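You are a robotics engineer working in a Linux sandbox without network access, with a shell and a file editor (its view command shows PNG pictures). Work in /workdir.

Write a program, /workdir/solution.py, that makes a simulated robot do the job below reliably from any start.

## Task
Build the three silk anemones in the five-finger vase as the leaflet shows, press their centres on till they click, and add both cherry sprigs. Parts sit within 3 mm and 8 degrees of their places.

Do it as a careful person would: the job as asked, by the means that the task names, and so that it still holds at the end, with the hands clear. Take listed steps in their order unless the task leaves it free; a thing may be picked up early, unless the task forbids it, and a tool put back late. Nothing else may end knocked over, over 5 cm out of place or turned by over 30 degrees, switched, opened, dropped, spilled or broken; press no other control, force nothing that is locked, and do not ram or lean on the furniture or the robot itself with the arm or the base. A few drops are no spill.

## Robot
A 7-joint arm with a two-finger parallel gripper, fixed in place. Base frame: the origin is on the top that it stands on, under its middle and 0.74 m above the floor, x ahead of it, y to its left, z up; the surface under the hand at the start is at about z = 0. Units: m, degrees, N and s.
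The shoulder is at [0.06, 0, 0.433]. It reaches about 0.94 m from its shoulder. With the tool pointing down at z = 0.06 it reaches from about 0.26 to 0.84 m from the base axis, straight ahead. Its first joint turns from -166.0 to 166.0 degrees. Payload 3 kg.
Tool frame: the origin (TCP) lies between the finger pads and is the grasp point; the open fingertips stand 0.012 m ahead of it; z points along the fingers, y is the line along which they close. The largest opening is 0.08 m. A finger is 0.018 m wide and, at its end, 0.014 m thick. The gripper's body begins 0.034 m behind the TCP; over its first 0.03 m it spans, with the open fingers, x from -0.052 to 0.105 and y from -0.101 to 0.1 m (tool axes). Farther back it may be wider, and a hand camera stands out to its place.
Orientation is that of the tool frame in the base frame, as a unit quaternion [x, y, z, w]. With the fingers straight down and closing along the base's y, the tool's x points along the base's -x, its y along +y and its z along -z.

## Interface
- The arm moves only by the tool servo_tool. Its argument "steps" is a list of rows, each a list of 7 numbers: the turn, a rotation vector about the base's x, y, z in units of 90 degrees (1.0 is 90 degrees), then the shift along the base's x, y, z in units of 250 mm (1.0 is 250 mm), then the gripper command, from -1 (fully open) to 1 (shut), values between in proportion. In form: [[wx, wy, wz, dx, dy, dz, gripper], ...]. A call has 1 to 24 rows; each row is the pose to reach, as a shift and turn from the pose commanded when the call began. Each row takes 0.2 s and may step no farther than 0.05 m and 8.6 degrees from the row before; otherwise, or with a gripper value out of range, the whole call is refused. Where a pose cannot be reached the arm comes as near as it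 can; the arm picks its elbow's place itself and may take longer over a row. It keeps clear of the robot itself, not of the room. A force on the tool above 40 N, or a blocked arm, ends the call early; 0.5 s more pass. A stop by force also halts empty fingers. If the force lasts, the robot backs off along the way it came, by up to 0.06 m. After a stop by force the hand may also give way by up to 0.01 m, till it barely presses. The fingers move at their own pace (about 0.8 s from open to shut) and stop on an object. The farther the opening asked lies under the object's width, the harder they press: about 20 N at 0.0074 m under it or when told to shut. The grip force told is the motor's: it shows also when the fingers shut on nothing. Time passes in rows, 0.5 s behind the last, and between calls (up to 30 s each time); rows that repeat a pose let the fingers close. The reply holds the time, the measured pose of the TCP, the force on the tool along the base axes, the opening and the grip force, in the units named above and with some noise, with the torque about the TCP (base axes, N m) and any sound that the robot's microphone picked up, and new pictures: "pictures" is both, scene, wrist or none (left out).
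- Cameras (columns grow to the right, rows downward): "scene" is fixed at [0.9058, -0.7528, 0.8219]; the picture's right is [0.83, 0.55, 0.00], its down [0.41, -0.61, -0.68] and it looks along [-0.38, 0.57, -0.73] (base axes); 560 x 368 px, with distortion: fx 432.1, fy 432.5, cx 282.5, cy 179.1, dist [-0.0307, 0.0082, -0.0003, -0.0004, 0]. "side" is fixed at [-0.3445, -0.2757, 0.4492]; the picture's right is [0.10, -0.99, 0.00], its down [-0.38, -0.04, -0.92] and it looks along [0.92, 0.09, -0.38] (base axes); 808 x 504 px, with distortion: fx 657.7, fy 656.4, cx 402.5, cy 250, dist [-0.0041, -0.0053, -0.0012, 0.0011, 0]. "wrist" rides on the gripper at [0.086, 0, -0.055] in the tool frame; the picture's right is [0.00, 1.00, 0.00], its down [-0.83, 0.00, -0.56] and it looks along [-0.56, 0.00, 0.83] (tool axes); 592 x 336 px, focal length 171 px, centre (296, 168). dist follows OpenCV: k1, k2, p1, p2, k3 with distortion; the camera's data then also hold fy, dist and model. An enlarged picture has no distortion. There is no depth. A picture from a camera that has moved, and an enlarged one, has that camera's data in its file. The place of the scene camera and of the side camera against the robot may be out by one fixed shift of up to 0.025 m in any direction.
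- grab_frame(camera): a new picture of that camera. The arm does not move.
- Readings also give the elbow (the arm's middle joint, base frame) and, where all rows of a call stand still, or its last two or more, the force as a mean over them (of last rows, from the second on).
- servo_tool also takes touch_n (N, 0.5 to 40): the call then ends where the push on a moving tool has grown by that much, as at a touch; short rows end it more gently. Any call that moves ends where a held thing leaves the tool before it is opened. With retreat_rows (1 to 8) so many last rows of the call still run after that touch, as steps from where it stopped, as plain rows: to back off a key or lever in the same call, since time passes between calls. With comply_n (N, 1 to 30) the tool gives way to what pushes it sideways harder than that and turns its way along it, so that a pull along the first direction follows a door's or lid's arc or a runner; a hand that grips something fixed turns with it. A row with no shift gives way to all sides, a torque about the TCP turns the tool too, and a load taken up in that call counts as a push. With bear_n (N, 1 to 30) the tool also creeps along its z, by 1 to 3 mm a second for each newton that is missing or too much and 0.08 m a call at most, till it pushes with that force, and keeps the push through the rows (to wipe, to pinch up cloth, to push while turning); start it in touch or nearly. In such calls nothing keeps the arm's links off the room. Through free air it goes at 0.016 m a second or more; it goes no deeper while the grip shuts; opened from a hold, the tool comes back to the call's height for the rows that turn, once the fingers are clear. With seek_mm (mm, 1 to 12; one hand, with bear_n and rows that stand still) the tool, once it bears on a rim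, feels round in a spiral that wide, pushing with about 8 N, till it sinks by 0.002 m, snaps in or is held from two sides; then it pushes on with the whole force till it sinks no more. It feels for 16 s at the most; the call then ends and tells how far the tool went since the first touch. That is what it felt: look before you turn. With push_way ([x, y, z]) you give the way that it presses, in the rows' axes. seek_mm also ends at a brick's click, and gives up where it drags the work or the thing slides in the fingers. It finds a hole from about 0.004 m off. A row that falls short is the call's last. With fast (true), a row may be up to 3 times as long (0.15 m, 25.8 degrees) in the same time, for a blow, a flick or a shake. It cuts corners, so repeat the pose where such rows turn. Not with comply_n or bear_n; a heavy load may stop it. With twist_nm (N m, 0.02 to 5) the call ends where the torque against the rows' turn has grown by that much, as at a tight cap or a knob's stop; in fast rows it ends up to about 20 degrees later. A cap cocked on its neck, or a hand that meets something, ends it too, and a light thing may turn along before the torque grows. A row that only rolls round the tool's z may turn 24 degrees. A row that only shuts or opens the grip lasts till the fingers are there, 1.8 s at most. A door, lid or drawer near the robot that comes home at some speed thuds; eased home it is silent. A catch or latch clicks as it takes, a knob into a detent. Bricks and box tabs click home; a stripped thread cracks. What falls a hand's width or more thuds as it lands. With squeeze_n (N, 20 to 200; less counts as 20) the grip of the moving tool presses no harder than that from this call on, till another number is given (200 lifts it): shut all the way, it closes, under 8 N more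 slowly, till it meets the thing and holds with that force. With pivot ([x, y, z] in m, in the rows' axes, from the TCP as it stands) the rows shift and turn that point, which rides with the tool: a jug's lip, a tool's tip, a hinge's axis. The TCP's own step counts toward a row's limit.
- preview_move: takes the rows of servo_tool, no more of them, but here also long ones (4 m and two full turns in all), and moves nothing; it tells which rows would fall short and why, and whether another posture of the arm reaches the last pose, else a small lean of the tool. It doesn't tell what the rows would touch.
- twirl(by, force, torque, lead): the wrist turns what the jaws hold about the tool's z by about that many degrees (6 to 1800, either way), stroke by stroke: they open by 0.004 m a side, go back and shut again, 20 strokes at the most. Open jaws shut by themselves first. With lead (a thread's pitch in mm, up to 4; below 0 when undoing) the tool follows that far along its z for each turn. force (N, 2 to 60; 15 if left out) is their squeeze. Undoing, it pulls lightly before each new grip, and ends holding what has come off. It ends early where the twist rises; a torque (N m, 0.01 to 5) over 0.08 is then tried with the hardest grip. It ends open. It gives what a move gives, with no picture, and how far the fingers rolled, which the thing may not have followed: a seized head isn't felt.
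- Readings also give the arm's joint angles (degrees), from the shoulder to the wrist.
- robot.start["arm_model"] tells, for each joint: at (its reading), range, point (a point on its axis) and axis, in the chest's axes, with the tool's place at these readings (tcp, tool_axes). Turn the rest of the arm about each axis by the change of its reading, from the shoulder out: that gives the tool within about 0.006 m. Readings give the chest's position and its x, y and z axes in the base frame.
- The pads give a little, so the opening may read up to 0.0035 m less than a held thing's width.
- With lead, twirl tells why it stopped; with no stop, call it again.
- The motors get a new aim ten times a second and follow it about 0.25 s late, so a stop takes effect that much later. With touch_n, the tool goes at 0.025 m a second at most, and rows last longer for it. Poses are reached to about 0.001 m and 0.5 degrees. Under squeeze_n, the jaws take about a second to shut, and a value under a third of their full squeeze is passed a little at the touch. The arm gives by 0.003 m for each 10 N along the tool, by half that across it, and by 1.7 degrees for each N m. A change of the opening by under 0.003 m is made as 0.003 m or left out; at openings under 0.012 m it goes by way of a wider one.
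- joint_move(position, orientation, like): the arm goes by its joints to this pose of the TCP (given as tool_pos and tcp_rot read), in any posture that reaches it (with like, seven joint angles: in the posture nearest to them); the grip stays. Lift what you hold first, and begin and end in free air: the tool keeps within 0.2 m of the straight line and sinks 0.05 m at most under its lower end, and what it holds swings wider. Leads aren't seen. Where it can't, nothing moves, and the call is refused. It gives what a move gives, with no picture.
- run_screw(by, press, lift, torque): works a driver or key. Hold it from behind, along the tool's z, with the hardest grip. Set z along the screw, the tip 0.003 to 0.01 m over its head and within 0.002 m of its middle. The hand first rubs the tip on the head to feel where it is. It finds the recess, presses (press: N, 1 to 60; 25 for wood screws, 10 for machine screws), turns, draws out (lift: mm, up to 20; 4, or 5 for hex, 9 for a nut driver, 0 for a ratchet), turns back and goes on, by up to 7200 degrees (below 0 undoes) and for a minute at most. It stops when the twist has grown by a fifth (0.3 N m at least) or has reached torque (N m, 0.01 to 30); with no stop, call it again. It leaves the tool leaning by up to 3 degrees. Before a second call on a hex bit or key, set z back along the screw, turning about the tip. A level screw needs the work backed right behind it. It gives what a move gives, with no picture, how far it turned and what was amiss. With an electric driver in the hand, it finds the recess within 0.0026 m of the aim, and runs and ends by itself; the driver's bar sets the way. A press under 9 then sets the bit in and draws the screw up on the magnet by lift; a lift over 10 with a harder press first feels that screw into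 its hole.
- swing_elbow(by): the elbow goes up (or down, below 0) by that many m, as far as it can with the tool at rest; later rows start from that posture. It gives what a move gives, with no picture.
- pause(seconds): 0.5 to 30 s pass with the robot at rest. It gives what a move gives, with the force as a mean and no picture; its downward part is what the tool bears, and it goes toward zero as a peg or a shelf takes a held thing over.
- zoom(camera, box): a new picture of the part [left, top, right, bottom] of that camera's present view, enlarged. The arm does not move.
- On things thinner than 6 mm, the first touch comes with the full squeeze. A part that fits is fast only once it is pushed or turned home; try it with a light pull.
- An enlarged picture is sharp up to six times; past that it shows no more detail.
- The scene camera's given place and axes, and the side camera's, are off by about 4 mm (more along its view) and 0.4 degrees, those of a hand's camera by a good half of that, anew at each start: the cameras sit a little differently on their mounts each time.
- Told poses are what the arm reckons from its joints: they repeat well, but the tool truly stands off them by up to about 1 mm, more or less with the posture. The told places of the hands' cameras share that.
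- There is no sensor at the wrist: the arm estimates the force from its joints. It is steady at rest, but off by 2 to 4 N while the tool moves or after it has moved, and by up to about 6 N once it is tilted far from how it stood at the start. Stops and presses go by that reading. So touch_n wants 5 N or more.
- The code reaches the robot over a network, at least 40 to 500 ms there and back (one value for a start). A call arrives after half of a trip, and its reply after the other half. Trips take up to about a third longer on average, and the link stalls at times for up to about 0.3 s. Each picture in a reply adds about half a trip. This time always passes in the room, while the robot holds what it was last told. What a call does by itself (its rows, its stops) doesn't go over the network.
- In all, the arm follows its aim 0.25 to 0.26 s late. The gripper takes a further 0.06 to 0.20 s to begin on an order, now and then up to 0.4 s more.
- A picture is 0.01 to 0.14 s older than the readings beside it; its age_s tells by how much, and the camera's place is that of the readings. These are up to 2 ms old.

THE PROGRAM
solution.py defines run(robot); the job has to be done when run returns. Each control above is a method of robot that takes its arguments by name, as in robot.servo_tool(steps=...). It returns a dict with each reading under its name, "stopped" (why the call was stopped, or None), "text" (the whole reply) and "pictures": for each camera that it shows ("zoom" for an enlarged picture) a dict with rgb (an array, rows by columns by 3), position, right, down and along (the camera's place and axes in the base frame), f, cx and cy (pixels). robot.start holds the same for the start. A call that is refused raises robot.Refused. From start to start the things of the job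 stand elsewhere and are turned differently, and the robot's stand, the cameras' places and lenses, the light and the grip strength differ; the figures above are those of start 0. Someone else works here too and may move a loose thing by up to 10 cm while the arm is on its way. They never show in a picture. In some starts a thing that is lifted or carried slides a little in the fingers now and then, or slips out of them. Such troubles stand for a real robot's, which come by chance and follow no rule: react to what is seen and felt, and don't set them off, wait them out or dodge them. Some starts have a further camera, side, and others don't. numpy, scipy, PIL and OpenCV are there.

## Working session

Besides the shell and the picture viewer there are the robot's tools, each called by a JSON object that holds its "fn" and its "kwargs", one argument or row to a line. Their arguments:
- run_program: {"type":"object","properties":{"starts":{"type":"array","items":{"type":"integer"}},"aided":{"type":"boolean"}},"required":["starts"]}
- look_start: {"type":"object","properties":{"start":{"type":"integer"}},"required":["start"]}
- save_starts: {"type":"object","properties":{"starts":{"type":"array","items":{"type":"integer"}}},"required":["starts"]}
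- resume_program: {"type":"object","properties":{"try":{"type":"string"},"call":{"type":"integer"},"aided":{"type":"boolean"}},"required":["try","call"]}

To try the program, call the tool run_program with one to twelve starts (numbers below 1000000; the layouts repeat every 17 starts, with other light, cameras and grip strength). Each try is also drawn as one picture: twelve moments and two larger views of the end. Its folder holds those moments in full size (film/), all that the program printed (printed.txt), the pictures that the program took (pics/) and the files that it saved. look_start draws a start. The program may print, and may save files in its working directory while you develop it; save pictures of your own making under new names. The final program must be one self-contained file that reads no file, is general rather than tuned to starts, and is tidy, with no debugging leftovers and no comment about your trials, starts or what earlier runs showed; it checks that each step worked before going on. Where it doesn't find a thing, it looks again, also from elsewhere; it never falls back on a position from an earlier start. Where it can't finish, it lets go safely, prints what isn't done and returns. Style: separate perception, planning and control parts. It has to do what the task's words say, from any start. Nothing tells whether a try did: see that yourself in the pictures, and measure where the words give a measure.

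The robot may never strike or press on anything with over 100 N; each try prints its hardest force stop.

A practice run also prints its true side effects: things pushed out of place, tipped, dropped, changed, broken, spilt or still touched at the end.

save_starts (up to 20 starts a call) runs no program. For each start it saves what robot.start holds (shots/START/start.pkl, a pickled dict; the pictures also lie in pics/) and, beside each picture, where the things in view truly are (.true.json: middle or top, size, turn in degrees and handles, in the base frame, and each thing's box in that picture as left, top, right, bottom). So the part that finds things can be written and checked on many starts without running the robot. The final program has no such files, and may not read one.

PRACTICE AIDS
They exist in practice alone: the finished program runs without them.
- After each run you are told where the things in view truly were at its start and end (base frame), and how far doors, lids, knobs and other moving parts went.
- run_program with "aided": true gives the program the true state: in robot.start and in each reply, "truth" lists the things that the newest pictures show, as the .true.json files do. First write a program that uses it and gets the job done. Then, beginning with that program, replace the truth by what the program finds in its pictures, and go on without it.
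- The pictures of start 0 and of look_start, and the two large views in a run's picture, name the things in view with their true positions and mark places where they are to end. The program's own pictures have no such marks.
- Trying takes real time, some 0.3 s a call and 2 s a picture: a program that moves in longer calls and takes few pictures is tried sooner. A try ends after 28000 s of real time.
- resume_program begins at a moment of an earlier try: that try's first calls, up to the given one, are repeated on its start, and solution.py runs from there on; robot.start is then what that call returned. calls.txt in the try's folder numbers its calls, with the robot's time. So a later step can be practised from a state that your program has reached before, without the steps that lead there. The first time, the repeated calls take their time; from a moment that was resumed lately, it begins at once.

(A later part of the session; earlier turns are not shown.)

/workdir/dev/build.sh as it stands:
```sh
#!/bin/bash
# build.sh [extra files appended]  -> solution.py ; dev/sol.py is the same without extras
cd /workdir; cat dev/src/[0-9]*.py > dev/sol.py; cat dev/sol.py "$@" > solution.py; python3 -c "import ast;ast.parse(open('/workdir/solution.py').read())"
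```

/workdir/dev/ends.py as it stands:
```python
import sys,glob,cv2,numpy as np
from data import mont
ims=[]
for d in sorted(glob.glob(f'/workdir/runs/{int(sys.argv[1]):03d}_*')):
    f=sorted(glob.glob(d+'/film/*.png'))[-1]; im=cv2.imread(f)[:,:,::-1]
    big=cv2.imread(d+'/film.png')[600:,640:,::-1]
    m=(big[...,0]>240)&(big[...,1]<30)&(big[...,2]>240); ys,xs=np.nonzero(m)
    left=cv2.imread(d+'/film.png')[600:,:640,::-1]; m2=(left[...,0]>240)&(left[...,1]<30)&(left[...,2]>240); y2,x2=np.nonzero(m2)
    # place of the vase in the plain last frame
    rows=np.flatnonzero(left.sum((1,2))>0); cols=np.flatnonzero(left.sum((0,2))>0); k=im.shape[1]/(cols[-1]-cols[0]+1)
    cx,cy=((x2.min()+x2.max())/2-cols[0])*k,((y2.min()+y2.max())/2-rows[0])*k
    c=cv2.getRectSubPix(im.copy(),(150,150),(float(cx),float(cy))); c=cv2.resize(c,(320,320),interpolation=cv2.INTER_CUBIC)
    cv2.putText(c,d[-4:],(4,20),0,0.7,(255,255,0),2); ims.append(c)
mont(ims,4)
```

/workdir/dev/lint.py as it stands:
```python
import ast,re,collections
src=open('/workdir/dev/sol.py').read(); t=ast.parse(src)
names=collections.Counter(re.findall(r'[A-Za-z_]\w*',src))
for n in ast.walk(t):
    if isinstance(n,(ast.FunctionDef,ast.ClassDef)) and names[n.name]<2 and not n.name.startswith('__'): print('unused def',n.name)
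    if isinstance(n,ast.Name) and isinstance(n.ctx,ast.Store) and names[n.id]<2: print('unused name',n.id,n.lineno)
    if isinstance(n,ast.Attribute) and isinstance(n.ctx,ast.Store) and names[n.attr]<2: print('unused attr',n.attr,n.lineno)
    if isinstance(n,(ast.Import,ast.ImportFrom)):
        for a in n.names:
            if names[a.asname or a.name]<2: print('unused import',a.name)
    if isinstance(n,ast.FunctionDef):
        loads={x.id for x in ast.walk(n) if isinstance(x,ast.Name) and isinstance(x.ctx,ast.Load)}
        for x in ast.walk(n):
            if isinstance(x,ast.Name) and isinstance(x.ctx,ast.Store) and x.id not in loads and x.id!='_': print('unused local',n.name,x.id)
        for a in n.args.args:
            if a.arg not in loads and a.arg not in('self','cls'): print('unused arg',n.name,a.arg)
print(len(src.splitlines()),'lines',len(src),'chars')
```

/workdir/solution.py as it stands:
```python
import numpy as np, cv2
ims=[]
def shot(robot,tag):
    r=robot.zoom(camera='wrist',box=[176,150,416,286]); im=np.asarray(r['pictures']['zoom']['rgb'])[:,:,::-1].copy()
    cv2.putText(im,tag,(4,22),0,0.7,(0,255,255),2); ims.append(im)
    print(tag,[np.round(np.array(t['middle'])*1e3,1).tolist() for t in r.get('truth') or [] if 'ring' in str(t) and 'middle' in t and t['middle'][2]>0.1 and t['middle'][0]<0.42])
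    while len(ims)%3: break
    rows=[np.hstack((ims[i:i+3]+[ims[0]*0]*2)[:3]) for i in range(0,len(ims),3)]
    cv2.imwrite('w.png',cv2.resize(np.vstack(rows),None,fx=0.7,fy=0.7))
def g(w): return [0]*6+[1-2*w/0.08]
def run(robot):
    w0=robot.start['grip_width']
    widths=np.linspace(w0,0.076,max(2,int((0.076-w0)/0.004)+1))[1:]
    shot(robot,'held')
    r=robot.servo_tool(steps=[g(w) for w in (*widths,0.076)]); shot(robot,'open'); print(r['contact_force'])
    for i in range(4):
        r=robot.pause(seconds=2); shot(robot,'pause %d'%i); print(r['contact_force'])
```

{"fn": "resume_program", "kwargs": {
  "try": "100_start260",
  "call": 354,
  "aided": true
}}

```text
start 260: the program ran to its end; ended at 547 s after 11 calls; force stops 0; side effects: fl blue outer is still touched; picture: runs/102_start260/film.png
truly, at the start (base frame, m): five-finger vase middle [0.572, 0.391, 0.04], turned -49.0 degrees; short flower stem middle [0.181, 0.083, 0.065], turned 30.0 degrees; calyx middle [0.318, 0.044, 0.005], turned 102.0 degrees; large petal ring middle [0.689, 0.421, 0.009], turned -98.0 degrees; small petal ring middle [0.686, 0.248, 0.008], turned -158.0 degrees; long flower stem middle [0.296, 0.148, 0.083], turned 30.0 degrees; calyx middle [0.44, 0.047, 0.005], turned -94.0 degrees; large petal ring middle [0.579, 0.541, 0.009], turned -59.0 degrees; small petal ring middle [0.338, 0.278, 0.008], turned 43.0 degrees; short flower stem middle [0.22, 0.104, 0.065], turned 30.0 degrees; calyx middle [0.299, 0.334, 0.005], turned -136.0 degrees; large petal ring middle [0.61, 0.2, 0.009], turned 40.0 degrees; small petal ring middle [0.782, 0.344, 0.008], turned 53.0 degrees; cherry blossom sprig middle [0.334, 0.169, 0.063], turned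 30.0 degrees; cherry blossom sprig middle [0.258, 0.126, 0.063], turned 30.0 degrees; flower centre middle [0.327, -0.09, 0.01], turned -104.0 degrees
truly, at the end (base frame, m): five-finger vase middle [0.572, 0.391, 0.04], turned -49.0 degrees; short flower stem middle [0.513, 0.462, 0.107], turned 41.0 degrees; calyx middle [0.572, 0.391, 0.182], turned 130.0 degrees; large petal ring middle [0.643, 0.311, 0.156], turned -118.0 degrees; small petal ring middle [0.686, 0.248, 0.008], turned -158.0 degrees; long flower stem middle [0.572, 0.391, 0.126], turned 26.0 degrees; calyx middle [0.507, 0.472, 0.143], turned -10.0 degrees; large petal ring middle [0.579, 0.541, 0.009], turned -59.0 degrees; small petal ring middle [0.338, 0.278, 0.008], turned 43.0 degrees; short flower stem middle [0.633, 0.322, 0.106], turned 89.0 degrees; calyx middle [0.641, 0.313, 0.142], turned -174.0 degrees; large petal ring middle [0.506, 0.476, 0.16], turned 90.0 degrees; small petal ring middle [0.782, 0.344, 0.008], turned 53.0 degrees; cherry blossom sprig middle [0.334, 0.169, 0.063], turned 30.0 degrees; cherry blossom sprig middle [0.258, 0.126, 0.063], turned 30.0 degrees; flower centre middle [0.327, -0.09, 0.01], turned -104.0 degrees
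held []
open []
[0.7, -0.5, 0.8]
pause 0 []
[0.6, -0.2, 0.8]
pause 1 []
[0.5, -0.3, 0.8]
pause 2 []
[0.6, -0.3, 0.9]
pause 3 []
[0.7, -0.2, 0.8]
```

```bash
cd /workdir; dev/build.sh; python3 dev/lint.py; awk 'length>120' dev/src/*.py; grep -cE "_log|pickle|truth|imwrite" solution.py; cp solution.py dev/final_d.py; diff dev/final_c.py dev/final_d.py
```

```text
2939 lines 146605 chars
0
1860a1861,1868
> def top_grasps_of(part, hold):
>     """The ways to take a standing part so that the fingertips reach down to this height on it."""
>     return [Grasp(Spot(-up_in_tool(pitch) * (hold + 0.012 * np.cos(np.radians(pitch))
>                                              + 0.009 * abs(np.sin(np.radians(pitch)))), up_in_tool(pitch)),
>                   tool_rotation(YAWS, pitch, part.spot.axis))
>             for pitch in (0, -10, 10, -20, 20, -30, -40, -44, -48) + (30, 40, 50, 57, -55, -65) * (part.kind in RODS)]
> 
> 
1865,1868c1873
<         return [Grasp(Spot(-up_in_tool(pitch) * (kind.hold + 0.012 * np.cos(np.radians(pitch))
<                                                  + 0.009 * abs(np.sin(np.radians(pitch)))), up_in_tool(pitch)),
<                       tool_rotation(YAWS, pitch, spot.axis))
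<                 for pitch in (0, -10, 10, -20, 20, -30, -40, -44, -48) + (30, 40, 50, 57, -55, -65) * (kind in RODS)]
---
>         return top_grasps_of(part, kind.hold)
1915,1917c1920,1924
<     if part.kind not in RODS:
<         return edge_grasps_of(part)
<     return skewed_grasps_of(part, spheres) if part.spot.axis[2] <= 0.5 else []
---
>     stands = part.spot.axis[2] > 0.5
>     if part.kind in RODS:
>         return [] if stands else skewed_grasps_of(part, spheres)
>     by_the_rim = top_grasps_of(part, part.kind.height - 0.005) if stands and part.kind in RINGS else []
>     return by_the_rim + edge_grasps_of(part)
2006c2013
<         """The hand over the part and round it; the space holds everything but the part."""
---
>         """The hand over the part, round it and shut on it; the space holds everything but the part."""
2012c2019,2020
<                        for share in (0, 0.5, 1)], 0)
---
>                        for share in (0, 0.5, 1)]
>                       + [space.hand_gap(work, np.mean(kind.widths), low_pads=True) + 0.0015], 0)
2207,2208c2215,2216
<     def ease_open(self, opening):
<         """Open in small steps, so that what was held doesn't follow a finger."""
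---
>     def ease_open(self, opening, dwell):
>         """Open in small steps of so many rows each, so that what was held doesn't follow a finger."""
2209a2218
>         rows = [[0] * 6 + [1 - 2 * width / self.FULL_OPENING] for width in (*widths, opening) for _ in range(dwell)]
2211,2214c2220,2221
<         self._servo([[0] * 6 + [1 - 2 * width / self.FULL_OPENING] for width in (*widths, opening)], self.aim)
< 
<     def pause(self, seconds):
<         self._read(self._call("pause", seconds=seconds))
---
>         for at in range(0, len(rows), 24):
>             self._servo(rows[at:at + 24], self.aim)
2292,2294c2299,2301
<         width = open_width(self.part.kind)
<         self.part = self.held = None
<         self.arm.ease_open(width)
---
>         """A ring's thin rim may cling to a pad; what the ring rests on needs time to draw it off."""
>         kind, self.part, self.held = self.part.kind, None, None
>         self.arm.ease_open(open_width(kind), 14 if kind in RINGS else 1)
2819,2820d2825
<         if part.kind in RINGS:    # the pin slowly draws off a rim that clings to a pad
<             arm.pause(6.0)
```

{"fn": "run_program", "kwargs": {
  "starts": [1037,1038,1039,1040,1041,1042,1043,1044,1045,1046,1047,1048],
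  "aided": false
}}

```text
start 1037: the program ran to its end; ended at 1063 s after 673 calls; force stops 0; side effects: none; picture: runs/103_start1037/film.png
truly, at the start (base frame, m): five-finger vase middle [0.414, -0.091, 0.04], turned 113.0 degrees; short flower stem middle [0.116, -0.239, 0.065], turned -5.0 degrees; calyx middle [0.28, -0.115, 0.005], turned -140.0 degrees; large petal ring middle [0.663, -0.184, 0.009], turned -86.0 degrees; small petal ring middle [0.807, -0.299, 0.008], turned -158.0 degrees; long flower stem middle [0.247, -0.25, 0.083], turned -5.0 degrees; calyx middle [0.473, -0.255, 0.005], turned -57.0 degrees; large petal ring middle [0.787, -0.162, 0.009], turned 142.0 degrees; small petal ring middle [0.585, -0.229, 0.008], turned 93.0 degrees; short flower stem middle [0.16, -0.243, 0.065], turned -5.0 degrees; calyx middle [0.35, -0.257, 0.005], turned 139.0 degrees; large petal ring middle [0.692, -0.359, 0.009], turned 139.0 degrees; small petal ring middle [0.496, -0.336, 0.008], turned 37.0 degrees; cherry blossom sprig middle [0.291, -0.254, 0.063], turned -5.0 degrees; cherry blossom sprig middle [0.203, -0.247, 0.063], turned -5.0 degrees; flower centre middle [0.53, -0.238, 0.01], turned 74.0 degrees
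truly, at the end (base frame, m): five-finger vase middle [0.414, -0.091, 0.04], turned 113.0 degrees; short flower stem middle [0.378, -0.005, 0.106], turned 52.0 degrees; calyx middle [0.454, -0.187, 0.142], turned -87.0 degrees; large petal ring middle [0.456, -0.19, 0.155], turned -103.0 degrees; small petal ring middle [0.456, -0.191, 0.158], turned -171.0 degrees; long flower stem middle [0.414, -0.091, 0.126], turned -7.0 degrees; calyx middle [0.374, 0.006, 0.142], turned -66.0 degrees; large petal ring middle [0.414, -0.091, 0.196], turned 162.0 degrees; small petal ring middle [0.414, -0.09, 0.199], turned 89.0 degrees; short flower stem middle [0.45, -0.176, 0.106], turned -8.0 degrees; calyx middle [0.414, -0.091, 0.182], turned 112.0 degrees; large petal ring middle [0.372, 0.009, 0.155], turned 153.0 degrees; small petal ring middle [0.372, 0.01, 0.158], turned 121.0 degrees; cherry blossom sprig middle [0.432, -0.133, 0.105], turned -158.0 degrees; cherry blossom sprig middle [0.396, -0.048, 0.105], turned 143.0 degrees; flower centre middle [0.414, -0.091, 0.206], turned 88.0 degrees
Done: three anemones and two sprigs stand in the vase.

start 1038: the program ran to its end; ended at 964 s after 711 calls; force stops 0; side effects: none; picture: runs/103_start1038/film.png
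truly, at the start (base frame, m): five-finger vase middle [0.527, -0.178, 0.04], turned 122.0 degrees; short flower stem middle [0.84, -0.119, 0.065], turned 180.0 degrees; calyx middle [0.826, -0.023, 0.005], turned 94.0 degrees; large petal ring middle [0.206, -0.119, 0.009], turned 138.0 degrees; small petal ring middle [0.374, 0.048, 0.008], turned 127.0 degrees; long flower stem middle [0.708, -0.119, 0.083], turned 180.0 degrees; calyx middle [0.82, -0.178, 0.005], turned 41.0 degrees; large petal ring middle [0.197, 0.006, 0.009], turned -102.0 degrees; small petal ring middle [0.552, 0.063, 0.008], turned -147.0 degrees; short flower stem middle [0.796, -0.119, 0.065], turned 180.0 degrees; calyx middle [0.562, -0.024, 0.005], turned -31.0 degrees; large petal ring middle [0.327, -0.071, 0.009], turned -178.0 degrees; small petal ring middle [0.291, 0.007, 0.008], turned -23.0 degrees; cherry blossom sprig middle [0.664, -0.119, 0.063], turned 180.0 degrees; cherry blossom sprig middle [0.752, -0.119, 0.063], turned 180.0 degrees; flower centre middle [0.783, 0.047, 0.01], turned -27.0 degrees
truly, at the end (base frame, m): five-finger vase middle [0.527, -0.178, 0.04], turned 122.0 degrees; short flower stem middle [0.478, -0.099, 0.106], turned -115.0 degrees; calyx middle [0.472, -0.089, 0.142], turned 102.0 degrees; large petal ring middle [0.584, -0.269, 0.156], turned -133.0 degrees; small petal ring middle [0.584, -0.27, 0.158], turned 84.0 degrees; long flower stem middle [0.527, -0.178, 0.126], turned 129.0 degrees; calyx middle [0.527, -0.178, 0.182], turned 87.0 degrees; large petal ring middle [0.527, -0.178, 0.196], turned -155.0 degrees; small petal ring middle [0.527, -0.177, 0.199], turned -176.0 degrees; short flower stem middle [0.576, -0.256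, 0.106], turned 132.0 degrees; calyx middle [0.582, -0.266, 0.142], turned -62.0 degrees; large petal ring middle [0.47, -0.087, 0.155], turned 121.0 degrees; small petal ring middle [0.47, -0.086, 0.158], turned -105.0 degrees; cherry blossom sprig middle [0.552, -0.217, 0.105], turned -90.0 degrees; cherry blossom sprig middle [0.503, -0.138, 0.105], turned -89.0 degrees; flower centre middle [0.469, -0.084, 0.165], turned -7.0 degrees
Done: three anemones and two sprigs stand in the vase.

start 1039: the program ran to its end; ended at 928 s after 678 calls; force stops 0; side effects: none; picture: runs/103_start1039/film.png
truly, at the start (base frame, m): five-finger vase middle [0.394, -0.279, 0.04], turned -91.0 degrees; short flower stem middle [0.103, -0.203, 0.065], turned -3.0 degrees; calyx middle [0.229, -0.283, 0.005], turned 49.0 degrees; large petal ring middle [0.532, -0.119, 0.009], turned -122.0 degrees; small petal ring middle [0.597, -0.25, 0.008], turned 172.0 degrees; long flower stem middle [0.235, -0.21, 0.083], turned -3.0 degrees; calyx middle [0.13, -0.344, 0.005], turned -156.0 degrees; large petal ring middle [0.726, -0.169, 0.009], turned -130.0 degrees; small petal ring middle [0.732, -0.269, 0.008], turned -138.0 degrees; short flower stem middle [0.147, -0.205, 0.065], turned -3.0 degrees; calyx middle [0.185, -0.001, 0.005], turned 78.0 degrees; large petal ring middle [0.407, -0.093, 0.009], turned 93.0 degrees; small petal ring middle [0.515, -0.341, 0.008], turned 140.0 degrees; cherry blossom sprig middle [0.279, -0.212, 0.063], turned -3.0 degrees; cherry blossom sprig middle [0.191, -0.208, 0.063], turned -3.0 degrees; flower centre middle [0.49, -0.239, 0.01], turned -149.0 degrees
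truly, at the end (base frame, m): five-finger vase middle [0.394, -0.279, 0.04], turned -91.0 degrees; short flower stem middle [0.396, -0.186, 0.106], turned 32.0 degrees; calyx middle [0.395, -0.279, 0.182], turned 28.0 degrees; large petal ring middle [0.392, -0.386, 0.156], turned -162.0 degrees; small petal ring middle [0.392, -0.387, 0.159], turned 125.0 degrees; long flower stem middle [0.394, -0.279, 0.126], turned 20.0 degrees; calyx middle [0.396, -0.175, 0.142], turned -167.0 degrees; large petal ring middle [0.394, -0.279, 0.196], turned -162.0 degrees; small petal ring middle [0.394, -0.279, 0.199], turned -149.0 degrees; short flower stem middle [0.392, -0.371, 0.106], turned 16.0 degrees; calyx middle [0.392, -0.382, 0.142], turned -177.0 degrees; large petal ring middle [0.396, -0.171, 0.155], turned -118.0 degrees; small petal ring middle [0.396, -0.17, 0.158], turned 111.0 degrees; cherry blossom sprig middle [0.393, -0.325, 0.105], turned -35.0 degrees; cherry blossom sprig middle [0.395, -0.233, 0.106], turned 127.0 degrees; flower centre middle [0.394, -0.279, 0.206], turned -169.0 degrees
Done: three anemones and two sprigs stand in the vase.

start 1040: the program ran to its end; ended at 837 s after 657 calls; force stops 0; side effects: none; picture: runs/103_start1040/film.png
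truly, at the start (base frame, m): five-finger vase middle [0.451, -0.011, 0.04], turned 95.0 degrees; short flower stem middle [0.177, -0.204, 0.065], turned 20.0 degrees; calyx middle [0.298, -0.323, 0.005], turned -109.0 degrees; large petal ring middle [0.776, -0.167, 0.009], turned -113.0 degrees; small petal ring middle [0.55, -0.08, 0.008], turned 34.0 degrees; long flower stem middle [0.301, -0.159, 0.083], turned 20.0 degrees; calyx middle [0.349, -0.073, 0.005], turned 171.0 degrees; large petal ring middle [0.551, -0.211, 0.009], turned -157.0 degrees; small petal ring middle [0.424, -0.167, 0.008], turned 7.0 degrees; short flower stem middle [0.218, -0.189, 0.065], turned 20.0 degrees; calyx middle [0.207, -0.267, 0.005], turned -12.0 degrees; large petal ring middle [0.387, -0.312, 0.009], turned -149.0 degrees; small petal ring middle [0.637, -0.308, 0.008], turned -49.0 degrees; cherry blossom sprig middle [0.342, -0.144, 0.063], turned 20.0 degrees; cherry blossom sprig middle [0.259, -0.174, 0.063], turned 20.0 degrees; flower centre middle [0.326, 0.001, 0.01], turned -124.0 degrees
truly, at the end (base frame, m): five-finger vase middle [0.451, -0.011, 0.04], turned 95.0 degrees; short flower stem middle [0.442, 0.081, 0.106], turned 45.0 degrees; calyx middle [0.461, -0.114, 0.142], turned -97.0 degrees; large petal ring middle [0.461, -0.117, 0.156], turned -145.0 degrees; small petal ring middle [0.462, -0.118, 0.158], turned 43.0 degrees; long flower stem middle [0.449, -0.011, 0.126], turned 36.0 degrees; calyx middle [0.448, -0.011, 0.182], turned 155.0 degrees; large petal ring middle [0.447, -0.011, 0.196], turned 165.0 degrees; small petal ring middle [0.447, -0.011, 0.199], turned 71.0 degrees; short flower stem middle [0.46, -0.103, 0.106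], turned 14.0 degrees; calyx middle [0.441, 0.092, 0.142], turned 86.0 degrees; large petal ring middle [0.441, 0.096, 0.156], turned -69.0 degrees; small petal ring middle [0.441, 0.097, 0.159], turned 20.0 degrees; cherry blossom sprig middle [0.456, -0.057, 0.105], turned 3.0 degrees; cherry blossom sprig middle [0.447, 0.036, 0.105], turned 126.0 degrees; flower centre middle [0.447, -0.011, 0.206], turned -137.0 degrees
Done: three anemones and two sprigs stand in the vase.

start 1041: the program ran to its end; ended at 1146 s after 691 calls; force stops 0; side effects: none; picture: runs/103_start1041/film.png
truly, at the start (base frame, m): five-finger vase middle [0.524, 0.069, 0.04], turned -89.0 degrees; short flower stem middle [0.234, 0.014, 0.065], turned 0.0 degrees; calyx middle [0.334, 0.136, 0.005], turned -132.0 degrees; large petal ring middle [0.53, -0.134, 0.009], turned 62.0 degrees; small petal ring middle [0.797, 0.07, 0.008], turned -19.0 degrees; long flower stem middle [0.366, 0.014, 0.083], turned 0.0 degrees; calyx middle [0.401, -0.047, 0.005], turned 44.0 degrees; large petal ring middle [0.741, -0.072, 0.009], turned -73.0 degrees; small petal ring middle [0.635, -0.186, 0.008], turned -16.0 degrees; short flower stem middle [0.278, 0.014, 0.065], turned 0.0 degrees; calyx middle [0.242, -0.127, 0.005], turned 87.0 degrees; large petal ring middle [0.884, -0.168, 0.009], turned -155.0 degrees; small petal ring middle [0.866, 0.02, 0.008], turned -88.0 degrees; cherry blossom sprig middle [0.41, 0.014, 0.063], turned 0.0 degrees; cherry blossom sprig middle [0.322, 0.014, 0.063], turned 0.0 degrees; flower centre middle [0.391, -0.098, 0.01], turned 17.0 degrees
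truly, at the end (base frame, m): five-finger vase middle [0.524, 0.069, 0.04], turned -89.0 degrees; short flower stem middle [0.522, 0.162, 0.106], turned -33.0 degrees; large petal ring middle [0.526, -0.038, 0.155], turned 30.0 degrees; small petal ring middle [0.525, -0.039, 0.158], turned -74.0 degrees; long flower stem middle [0.524, 0.069, 0.126], turned -12.0 degrees; calyx middle [0.524, 0.069, 0.182], turned -15.0 degrees; large petal ring middle [0.524, 0.069, 0.196], turned -62.0 degrees; small petal ring middle [0.523, 0.069, 0.199], turned 4.0 degrees; short flower stem middle [0.525, -0.023, 0.106], turned 7.0 degrees; calyx middle [0.521, 0.173, 0.142], turned 162.0 degrees; large petal ring middle [0.522, 0.177, 0.155], turned -91.0 degrees; small petal ring middle [0.522, 0.178, 0.158], turned -33.0 degrees; cherry blossom sprig middle [0.524, 0.023, 0.105], turned -59.0 degrees; cherry blossom sprig middle [0.523, 0.116, 0.105], turned 61.0 degrees; flower centre middle [0.525, -0.04, 0.165], turned -9.0 degrees; flower centre middle [0.522, 0.179, 0.165], turned 176.0 degrees
Done: three anemones and two sprigs stand in the vase.

start 1042: the program ran to its end; ended at 1271 s after 853 calls; force stops 0; side effects: none; picture: runs/103_start1042/film.png
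truly, at the start (base frame, m): five-finger vase middle [0.572, 0.391, 0.04], turned -49.0 degrees; short flower stem middle [0.181, 0.083, 0.065], turned 30.0 degrees; calyx middle [0.318, 0.044, 0.005], turned 102.0 degrees; large petal ring middle [0.689, 0.421, 0.009], turned -98.0 degrees; small petal ring middle [0.686, 0.248, 0.008], turned -158.0 degrees; long flower stem middle [0.296, 0.148, 0.083], turned 30.0 degrees; calyx middle [0.44, 0.047, 0.005], turned -94.0 degrees; large petal ring middle [0.579, 0.541, 0.009], turned -59.0 degrees; small petal ring middle [0.338, 0.278, 0.008], turned 43.0 degrees; short flower stem middle [0.22, 0.104, 0.065], turned 30.0 degrees; calyx middle [0.299, 0.334, 0.005], turned -136.0 degrees; large petal ring middle [0.61, 0.2, 0.009], turned 40.0 degrees; small petal ring middle [0.782, 0.344, 0.008], turned 53.0 degrees; cherry blossom sprig middle [0.334, 0.169, 0.063], turned 30.0 degrees; cherry blossom sprig middle [0.258, 0.126, 0.063], turned 30.0 degrees; flower centre middle [0.327, -0.09, 0.01], turned -104.0 degrees
truly, at the end (base frame, m): five-finger vase middle [0.572, 0.391, 0.04], turned -49.0 degrees; short flower stem middle [0.511, 0.46, 0.106], turned -18.0 degrees; calyx middle [0.572, 0.39, 0.182], turned 130.0 degrees; large petal ring middle [0.643, 0.31, 0.155], turned -118.0 degrees; small petal ring middle [0.644, 0.309, 0.158], turned -88.0 degrees; long flower stem middle [0.572, 0.391, 0.126], turned 26.0 degrees; calyx middle [0.503, 0.469, 0.142], turned -17.0 degrees; large petal ring middle [0.572, 0.391, 0.196], turned -138.0 degrees; small petal ring middle [0.572, 0.391, 0.199], turned 41.0 degrees; short flower stem middle [0.633, 0.321, 0.106], turned 70.0 degrees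; calyx middle [0.641, 0.312, 0.142], turned -176.0 degrees; large petal ring middle [0.5, 0.472, 0.155], turned 82.0 degrees; small petal ring middle [0.707, 0.433, 0.008], turned 89.0 degrees; cherry blossom sprig middle [0.541, 0.426, 0.105], turned 42.0 degrees; cherry blossom sprig middle [0.602, 0.356, 0.105], turned -18.0 degrees; flower centre middle [0.327, -0.09, 0.01], turned -104.0 degrees
Not done: the blue small ring for tube 5: the blue small ring is out of the hand's reach.
Not done: the centre for tube 5: the part under it is lacking.

start 1043: the program ran to its end; ended at 1234 s after 972 calls; force stops 0; side effects: none; picture: runs/103_start1043/film.png
truly, at the start (base frame, m): five-finger vase middle [0.36, -0.308, 0.04], turned -93.0 degrees; short flower stem middle [-0.067, -0.206, 0.065], turned 7.0 degrees; calyx middle [0.306, -0.057, 0.005], turned -26.0 degrees; large petal ring middle [0.62, -0.384, 0.009], turned 157.0 degrees; small petal ring middle [0.702, -0.188, 0.008], turned 69.0 degrees; long flower stem middle [0.064, -0.189, 0.083], turned 7.0 degrees; calyx middle [-0.16, -0.267, 0.005], turned -148.0 degrees; large petal ring middle [0.557, -0.27, 0.009], turned -47.0 degrees; small petal ring middle [0.202, -0.333, 0.008], turned -43.0 degrees; short flower stem middle [-0.023, -0.2, 0.065], turned 7.0 degrees; calyx middle [0.129, -0.357, 0.005], turned 97.0 degrees; large petal ring middle [0.196, -0.216, 0.009], turned -28.0 degrees; small petal ring middle [0.759, -0.309, 0.008], turned -6.0 degrees; cherry blossom sprig middle [0.108, -0.183, 0.063], turned 7.0 degrees; cherry blossom sprig middle [0.021, -0.194, 0.063], turned 7.0 degrees; flower centre middle [0.186, -0.085, 0.01], turned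 162.0 degrees
truly, at the end (base frame, m): five-finger vase middle [0.36, -0.308, 0.04], turned -93.0 degrees; short flower stem middle [0.355, -0.401, 0.106], turned 86.0 degrees; calyx middle [0.36, -0.308, 0.182], turned -61.0 degrees; large petal ring middle [0.354, -0.416, 0.155], turned 121.0 degrees; small petal ring middle [0.354, -0.417, 0.158], turned 20.0 degrees; long flower stem middle [0.36, -0.308, 0.126], turned 39.0 degrees; calyx middle [0.365, -0.204, 0.142], turned -95.0 degrees; large petal ring middle [0.359, -0.308, 0.196], turned -85.0 degrees; small petal ring middle [0.36, -0.308, 0.199], turned 28.0 degrees; short flower stem middle [0.364, -0.215, 0.106], turned 56.0 degrees; calyx middle [0.354, -0.411, 0.142], turned 120.0 degrees; large petal ring middle [0.365, -0.2, 0.155], turned -63.0 degrees; small petal ring middle [0.365, -0.199, 0.158], turned 62.0 degrees; cherry blossom sprig middle [0.362, -0.262, 0.105], turned 142.0 degrees; cherry blossom sprig middle [0.357, -0.354, 0.106], turned 24.0 degrees; flower centre middle [0.36, -0.308, 0.206], turned 92.0 degrees
Done: three anemones and two sprigs stand in the vase.

start 1044: the program ran to its end; ended at 877 s after 647 calls; force stops 0; side effects: none; picture: runs/103_start1044/film.png
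truly, at the start (base frame, m): five-finger vase middle [0.379, -0.204, 0.04], turned 11.0 degrees; short flower stem middle [0.028, -0.207, 0.065], turned 5.0 degrees; calyx middle [0.217, -0.377, 0.005], turned 62.0 degrees; large petal ring middle [0.55, -0.301, 0.009], turned 158.0 degrees; small petal ring middle [0.43, -0.317, 0.008], turned -92.0 degrees; long flower stem middle [0.159, -0.195, 0.083], turned 5.0 degrees; calyx middle [0.532, -0.215, 0.005], turned 90.0 degrees; large petal ring middle [0.819, -0.333, 0.009], turned 98.0 degrees; small petal ring middle [0.709, -0.339, 0.008], turned -122.0 degrees; short flower stem middle [0.071, -0.203, 0.065], turned 5.0 degrees; calyx middle [0.228, -0.303, 0.005], turned -101.0 degrees; large petal ring middle [0.456, -0.09, 0.009], turned -132.0 degrees; small petal ring middle [0.673, -0.132, 0.008], turned 64.0 degrees; cherry blossom sprig middle [0.203, -0.191, 0.063], turned 5.0 degrees; cherry blossom sprig middle [0.115, -0.199, 0.063], turned 5.0 degrees; flower centre middle [0.234, -0.064, 0.01], turned 138.0 degrees
truly, at the end (base frame, m): five-finger vase middle [0.379, -0.204, 0.04], turned 11.0 degrees; short flower stem middle [0.288, -0.222, 0.106], turned 101.0 degrees; calyx middle [0.481, -0.185, 0.142], turned 92.0 degrees; large petal ring middle [0.273, -0.225, 0.155], turned 157.0 degrees; small petal ring middle [0.272, -0.225, 0.158], turned -67.0 degrees; long flower stem middle [0.379, -0.204, 0.126], turned 25.0 degrees; calyx middle [0.276, -0.224, 0.142], turned 54.0 degrees; large petal ring middle [0.379, -0.204, 0.196], turned -71.0 degrees; small petal ring middle [0.379, -0.204, 0.199], turned -133.0 degrees; short flower stem middle [0.47, -0.187, 0.106],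 turned 105.0 degrees; calyx middle [0.379, -0.204, 0.182], turned -100.0 degrees; large petal ring middle [0.485, -0.184, 0.155], turned -132.0 degrees; small petal ring middle [0.486, -0.184, 0.158], turned 58.0 degrees; cherry blossom sprig middle [0.425, -0.195, 0.105], turned 131.0 degrees; cherry blossom sprig middle [0.334, -0.213, 0.105], turned -44.0 degrees; flower centre middle [0.487, -0.184, 0.165], turned 102.0 degrees
Done: three anemones and two sprigs stand in the vase.

start 1045: the program ran to its end; ended at 1157 s after 747 calls; force stops 0; side effects: none; picture: runs/103_start1045/film.png
truly, at the start (base frame, m): five-finger vase middle [0.46, -0.08, 0.04], turned 13.0 degrees; short flower stem middle [0.186, 0.076, 0.065], turned -10.0 degrees; calyx middle [0.308, -0.212, 0.005], turned -22.0 degrees; large petal ring middle [0.696, -0.239, 0.009], turned -39.0 degrees; small petal ring middle [0.648, -0.141, 0.008], turned -94.0 degrees; long flower stem middle [0.316, 0.053, 0.083], turned -10.0 degrees; calyx middle [0.102, -0.146, 0.005], turned -22.0 degrees; large petal ring middle [0.644, -0.022, 0.009], turned 116.0 degrees; small petal ring middle [0.59, -0.227, 0.008], turned -52.0 degrees; short flower stem middle [0.23, 0.068, 0.065], turned -10.0 degrees; calyx middle [0.185, -0.189, 0.005], turned 167.0 degrees; large petal ring middle [0.456, -0.24, 0.009], turned 122.0 degrees; small petal ring middle [0.794, -0.255, 0.008], turned -44.0 degrees; cherry blossom sprig middle [0.359, 0.045, 0.063], turned -10.0 degrees; cherry blossom sprig middle [0.273, 0.061, 0.063], turned -10.0 degrees; flower centre middle [0.375, -0.174, 0.01], turned -166.0 degrees
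truly, at the end (base frame, m): five-finger vase middle [0.46, -0.08, 0.04], turned 13.0 degrees; short flower stem middle [0.55, -0.059, 0.106], turned -86.0 degrees; calyx middle [0.359, -0.105, 0.142], turned 10.0 degrees; large petal ring middle [0.356, -0.106, 0.156], turned -41.0 degrees; small petal ring middle [0.355, -0.106, 0.158], turned -83.0 degrees; long flower stem middle [0.46, -0.08, 0.126], turned -52.0 degrees; calyx middle [0.46, -0.08, 0.182], turned 38.0 degrees; large petal ring middle [0.46, -0.08, 0.196], turned 42.0 degrees; small petal ring middle [0.46, -0.08, 0.199], turned 14.0 degrees; short flower stem middle [0.37, -0.102, 0.106], turned -37.0 degrees; calyx middle [0.561, -0.056, 0.142], turned -131.0 degrees; large petal ring middle [0.565, -0.055, 0.156], turned 123.0 degrees; small petal ring middle [0.565, -0.055, 0.158], turned -16.0 degrees; cherry blossom sprig middle [0.415, -0.091, 0.105], turned -47.0 degrees; cherry blossom sprig middle [0.505, -0.07, 0.105], turned 13.0 degrees; flower centre middle [0.567, -0.055, 0.165], turned -114.0 degrees
Done: three anemones and two sprigs stand in the vase.

start 1046: the program ran to its end; ended at 902 s after 632 calls; force stops 0; side effects: none; picture: runs/103_start1046/film.png
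truly, at the start (base frame, m): five-finger vase middle [0.439, -0.241, 0.04], turned -9.0 degrees; short flower stem middle [0.092, -0.161, 0.065], turned -1.0 degrees; calyx middle [0.285, -0.36, 0.005], turned 35.0 degrees; large petal ring middle [0.672, -0.285, 0.009], turned 131.0 degrees; small petal ring middle [0.796, -0.104, 0.008], turned 151.0 degrees; long flower stem middle [0.224, -0.163, 0.083], turned -1.0 degrees; calyx middle [0.284, -0.303, 0.005], turned 5.0 degrees; large petal ring middle [0.79, -0.262, 0.009], turned -111.0 degrees; small petal ring middle [0.576, -0.402, 0.008], turned -72.0 degrees; short flower stem middle [0.136, -0.161, 0.065], turned -1.0 degrees; calyx middle [0.339, -0.116, 0.005], turned 26.0 degrees; large petal ring middle [0.393, -0.367, 0.009], turned -87.0 degrees; small petal ring middle [0.423, -0.075, 0.008], turned -43.0 degrees; cherry blossom sprig middle [0.268, -0.164, 0.063], turned -1.0 degrees; cherry blossom sprig middle [0.18, -0.162, 0.063], turned -1.0 degrees; flower centre middle [0.233, -0.03, 0.01], turned -40.0 degrees
truly, at the end (base frame, m): five-finger vase middle [0.439, -0.241, 0.04], turned -9.0 degrees; short flower stem middle [0.53, -0.256, 0.106], turned 60.0 degrees; calyx middle [0.336, -0.225, 0.142], turned 97.0 degrees; large petal ring middle [0.545, -0.258, 0.156], turned 129.0 degrees; small petal ring middle [0.546, -0.258, 0.158], turned 127.0 degrees; long flower stem middle [0.439, -0.241, 0.126], turned -2.0 degrees; calyx middle [0.541, -0.257, 0.142], turned 16.0 degrees; large petal ring middle [0.438, -0.241, 0.196], turned -110.0 degrees; small petal ring middle [0.439, -0.241, 0.199], turned -43.0 degrees; short flower stem middle [0.347, -0.226, 0.106],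 turned -9.0 degrees; calyx middle [0.439, -0.241, 0.182], turned -4.0 degrees; large petal ring middle [0.332, -0.224, 0.155], turned -38.0 degrees; small petal ring middle [0.332, -0.223, 0.158], turned -158.0 degrees; cherry blossom sprig middle [0.393, -0.233, 0.105], turned 21.0 degrees; cherry blossom sprig middle [0.484, -0.248, 0.105], turned 15.0 degrees; flower centre middle [0.439, -0.241, 0.206], turned -70.0 degrees
Done: three anemones and two sprigs stand in the vase.

start 1047: the program ran to its end; ended at 997 s after 686 calls; force stops 0; side effects: none; picture: runs/103_start1047/film.png
truly, at the start (base frame, m): five-finger vase middle [0.484, -0.325, 0.04], turned -4.0 degrees; short flower stem middle [0.076, -0.246, 0.065], turned 12.0 degrees; calyx middle [0.338, -0.371, 0.005], turned -2.0 degrees; large petal ring middle [0.658, -0.273, 0.009], turned -142.0 degrees; small petal ring middle [0.677, -0.129, 0.008], turned -82.0 degrees; long flower stem middle [0.205, -0.219, 0.083], turned 12.0 degrees; calyx middle [0.036, -0.309, 0.005], turned 66.0 degrees; large petal ring middle [0.782, -0.306, 0.009], turned 91.0 degrees; small petal ring middle [0.872, -0.162, 0.008], turned 174.0 degrees; short flower stem middle [0.119, -0.237, 0.065], turned 12.0 degrees; calyx middle [0.239, -0.344, 0.005], turned 27.0 degrees; large petal ring middle [0.539, -0.142, 0.009], turned 56.0 degrees; small petal ring middle [0.695, -0.375, 0.008], turned 29.0 degrees; cherry blossom sprig middle [0.248, -0.21, 0.063], turned 12.0 degrees; cherry blossom sprig middle [0.162, -0.228, 0.063], turned 12.0 degrees; flower centre middle [0.444, -0.248, 0.01], turned -46.0 degrees
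truly, at the end (base frame, m): five-finger vase middle [0.484, -0.325, 0.04], turned -4.0 degrees; short flower stem middle [0.577, -0.332, 0.106], turned 58.0 degrees; calyx middle [0.485, -0.325, 0.182], turned 64.0 degrees; large petal ring middle [0.592, -0.332, 0.155], turned -145.0 degrees; small petal ring middle [0.593, -0.332, 0.158], turned -82.0 degrees; long flower stem middle [0.484, -0.325, 0.126], turned 32.0 degrees; calyx middle [0.381, -0.318, 0.142], turned 110.0 degrees; large petal ring middle [0.485, -0.325, 0.196], turned 103.0 degrees; small petal ring middle [0.485, -0.325, 0.199], turned -80.0 degrees; short flower stem middle [0.392, -0.319, 0.106], turned 91.0 degrees; calyx middle [0.589, -0.332, 0.142], turned 53.0 degrees; large petal ring middle [0.377, -0.318, 0.155], turned 56.0 degrees; small petal ring middle [0.376, -0.318, 0.158], turned 27.0 degrees; cherry blossom sprig middle [0.531, -0.329, 0.105], turned 85.0 degrees; cherry blossom sprig middle [0.438, -0.322, 0.105], turned -124.0 degrees; flower centre middle [0.484, -0.325, 0.206], turned -26.0 degrees
Done: three anemones and two sprigs stand in the vase.

start 1048: the program ran to its end; ended at 1002 s after 653 calls; force stops 0; side effects: none; picture: runs/103_start1048/film.png
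truly, at the start (base frame, m): five-finger vase middle [0.374, -0.292, 0.04], turned 168.0 degrees; short flower stem middle [0.153, -0.191, 0.065], turned 0.0 degrees; calyx middle [0.095, -0.279, 0.005], turned -75.0 degrees; large petal ring middle [0.753, -0.262, 0.009], turned 31.0 degrees; small petal ring middle [0.776, -0.405, 0.008], turned -158.0 degrees; long flower stem middle [0.285, -0.192, 0.083], turned 0.0 degrees; calyx middle [0.205, -0.257, 0.005], turned -62.0 degrees; large petal ring middle [0.641, -0.284, 0.009], turned 137.0 degrees; small petal ring middle [0.514, -0.404, 0.008], turned 149.0 degrees; short flower stem middle [0.197, -0.192, 0.065], turned 0.0 degrees; calyx middle [0.169, -0.386, 0.005], turned -54.0 degrees; large petal ring middle [0.52, -0.098, 0.009], turned 62.0 degrees; small petal ring middle [0.624, -0.191, 0.008], turned -138.0 degrees; cherry blossom sprig middle [0.329, -0.192, 0.063], turned 0.0 degrees; cherry blossom sprig middle [0.241, -0.192, 0.063], turned 0.0 degrees; flower centre middle [0.149, -0.269, 0.01], turned 140.0 degrees
truly, at the end (base frame, m): five-finger vase middle [0.374, -0.292, 0.04], turned 168.0 degrees; short flower stem middle [0.284, -0.273, 0.106], turned -4.0 degrees; calyx middle [0.273, -0.27, 0.142], turned -117.0 degrees; large petal ring middle [0.48, -0.315, 0.155], turned 21.0 degrees; small petal ring middle [0.481, -0.315, 0.158], turned -146.0 degrees; long flower stem middle [0.374, -0.292, 0.126], turned -3.0 degrees; calyx middle [0.374, -0.292, 0.182], turned 8.0 degrees; large petal ring middle [0.374, -0.293, 0.196], turned 117.0 degrees; small petal ring middle [0.374, -0.293, 0.199], turned 128.0 degrees; short flower stem middle [0.465, -0.312, 0.106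], turned -43.0 degrees; calyx middle [0.476, -0.314, 0.142], turned -43.0 degrees; large petal ring middle [0.269, -0.27, 0.155], turned -139.0 degrees; small petal ring middle [0.269, -0.269, 0.158], turned 34.0 degrees; cherry blossom sprig middle [0.419, -0.302, 0.105], turned 107.0 degrees; cherry blossom sprig middle [0.329, -0.283, 0.105], turned 48.0 degrees; flower centre middle [0.267, -0.269, 0.165], turned -140.0 degrees
Done: three anemones and two sprigs stand in the vase.
```

```bash
cd /workdir/dev; python3 ends.py 103; cp m.png m2.png; python3 - <<'E'
import re
L=[l.split() for l in open('../runs/103_start1042/calls.txt')]
print(''.join((f'\n{l[0]}({l[1]}) ' if int(l[0])%50==0 else '')+{'zoom':'Z','servo_tool':'s','joint_move':'j'}.get(l[-1],'?') for l in L))
E
```

```text
sjZjZjZjZjZjZjjZjZjjZjZjZsjjZssZssssssjjjjjjjjjss
50(84.3) ssssssjZjZjZjZsjZssZssssjjZsjZssZssssssjjjjjjjjjjj
100(160.3) jjZZsssZsZssZsjjjZssZssssssjjjjjjjjjjjjjjjjZZsssss
150(221.7) sZsZssZsjjjZssZssssssjjjjjjjjjjjjjjjjjZjZZsssZsZss
200(280.2) ZsjjZssZsssjjjjjjjjjjjjZZssssssZsZssZsjjZssZssssss
250(339.1) jjjjjjjjjjjjjjZjZZsssssZsZssZsjjjZssZsssjjjjjjjjjj
300(392.0) jjjjZZsssZsZssZsjjjZssZssssssjjjjjjjjZZsssssZsZsss
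350(457.7) sZsjjZssZsssjjjjjjjjjjjjZZsssZsZssssZsjjjZssZsssss
400(526.7) sjjjjjjjjjZZsssZsZssssZsjjZssZssssssjjjjjjjjZZsssZ
450(597.9) sZssssZsjjZssZsssjjjjjjjjjsjZjZjjZjjjjZjZjZjZjjjjj
500(694.3) jZjjZjZjZjjjjZjZjZjZjjjjjjZjjZjZjZjjjjZjZjZjZjjjjj
550(816.3) jZjjZjZjZjjjjZjZjZjZjjjjjjZjjZjZjZjjjjZjZjZjZjjjjj
600(934.6) jZjjZjZjZjjjjZsjjjZssZssssssjjjjjjjjjjZZsssZsZssss
650(1028.4) ZsjjZssZsssjjjjjjjjjjjjjjZZsssZsZssZsjsssssjjjZssZ
700(1089.8) ssssssjjjjjjjjjjjjZZssssssZsZssZsjsssssjjZssZsssjj
750(1149.9) jjjjsjjZjZjZjZjZsjZssZsssjjjjjjjjjjjZZsssZsZssZsjj
800(1215.4) jZssZssssssjjjjjjjjjjjjjjjjjjjjjjZZsssssZsZssZsjjj
850(1267.0) ZjZj
```

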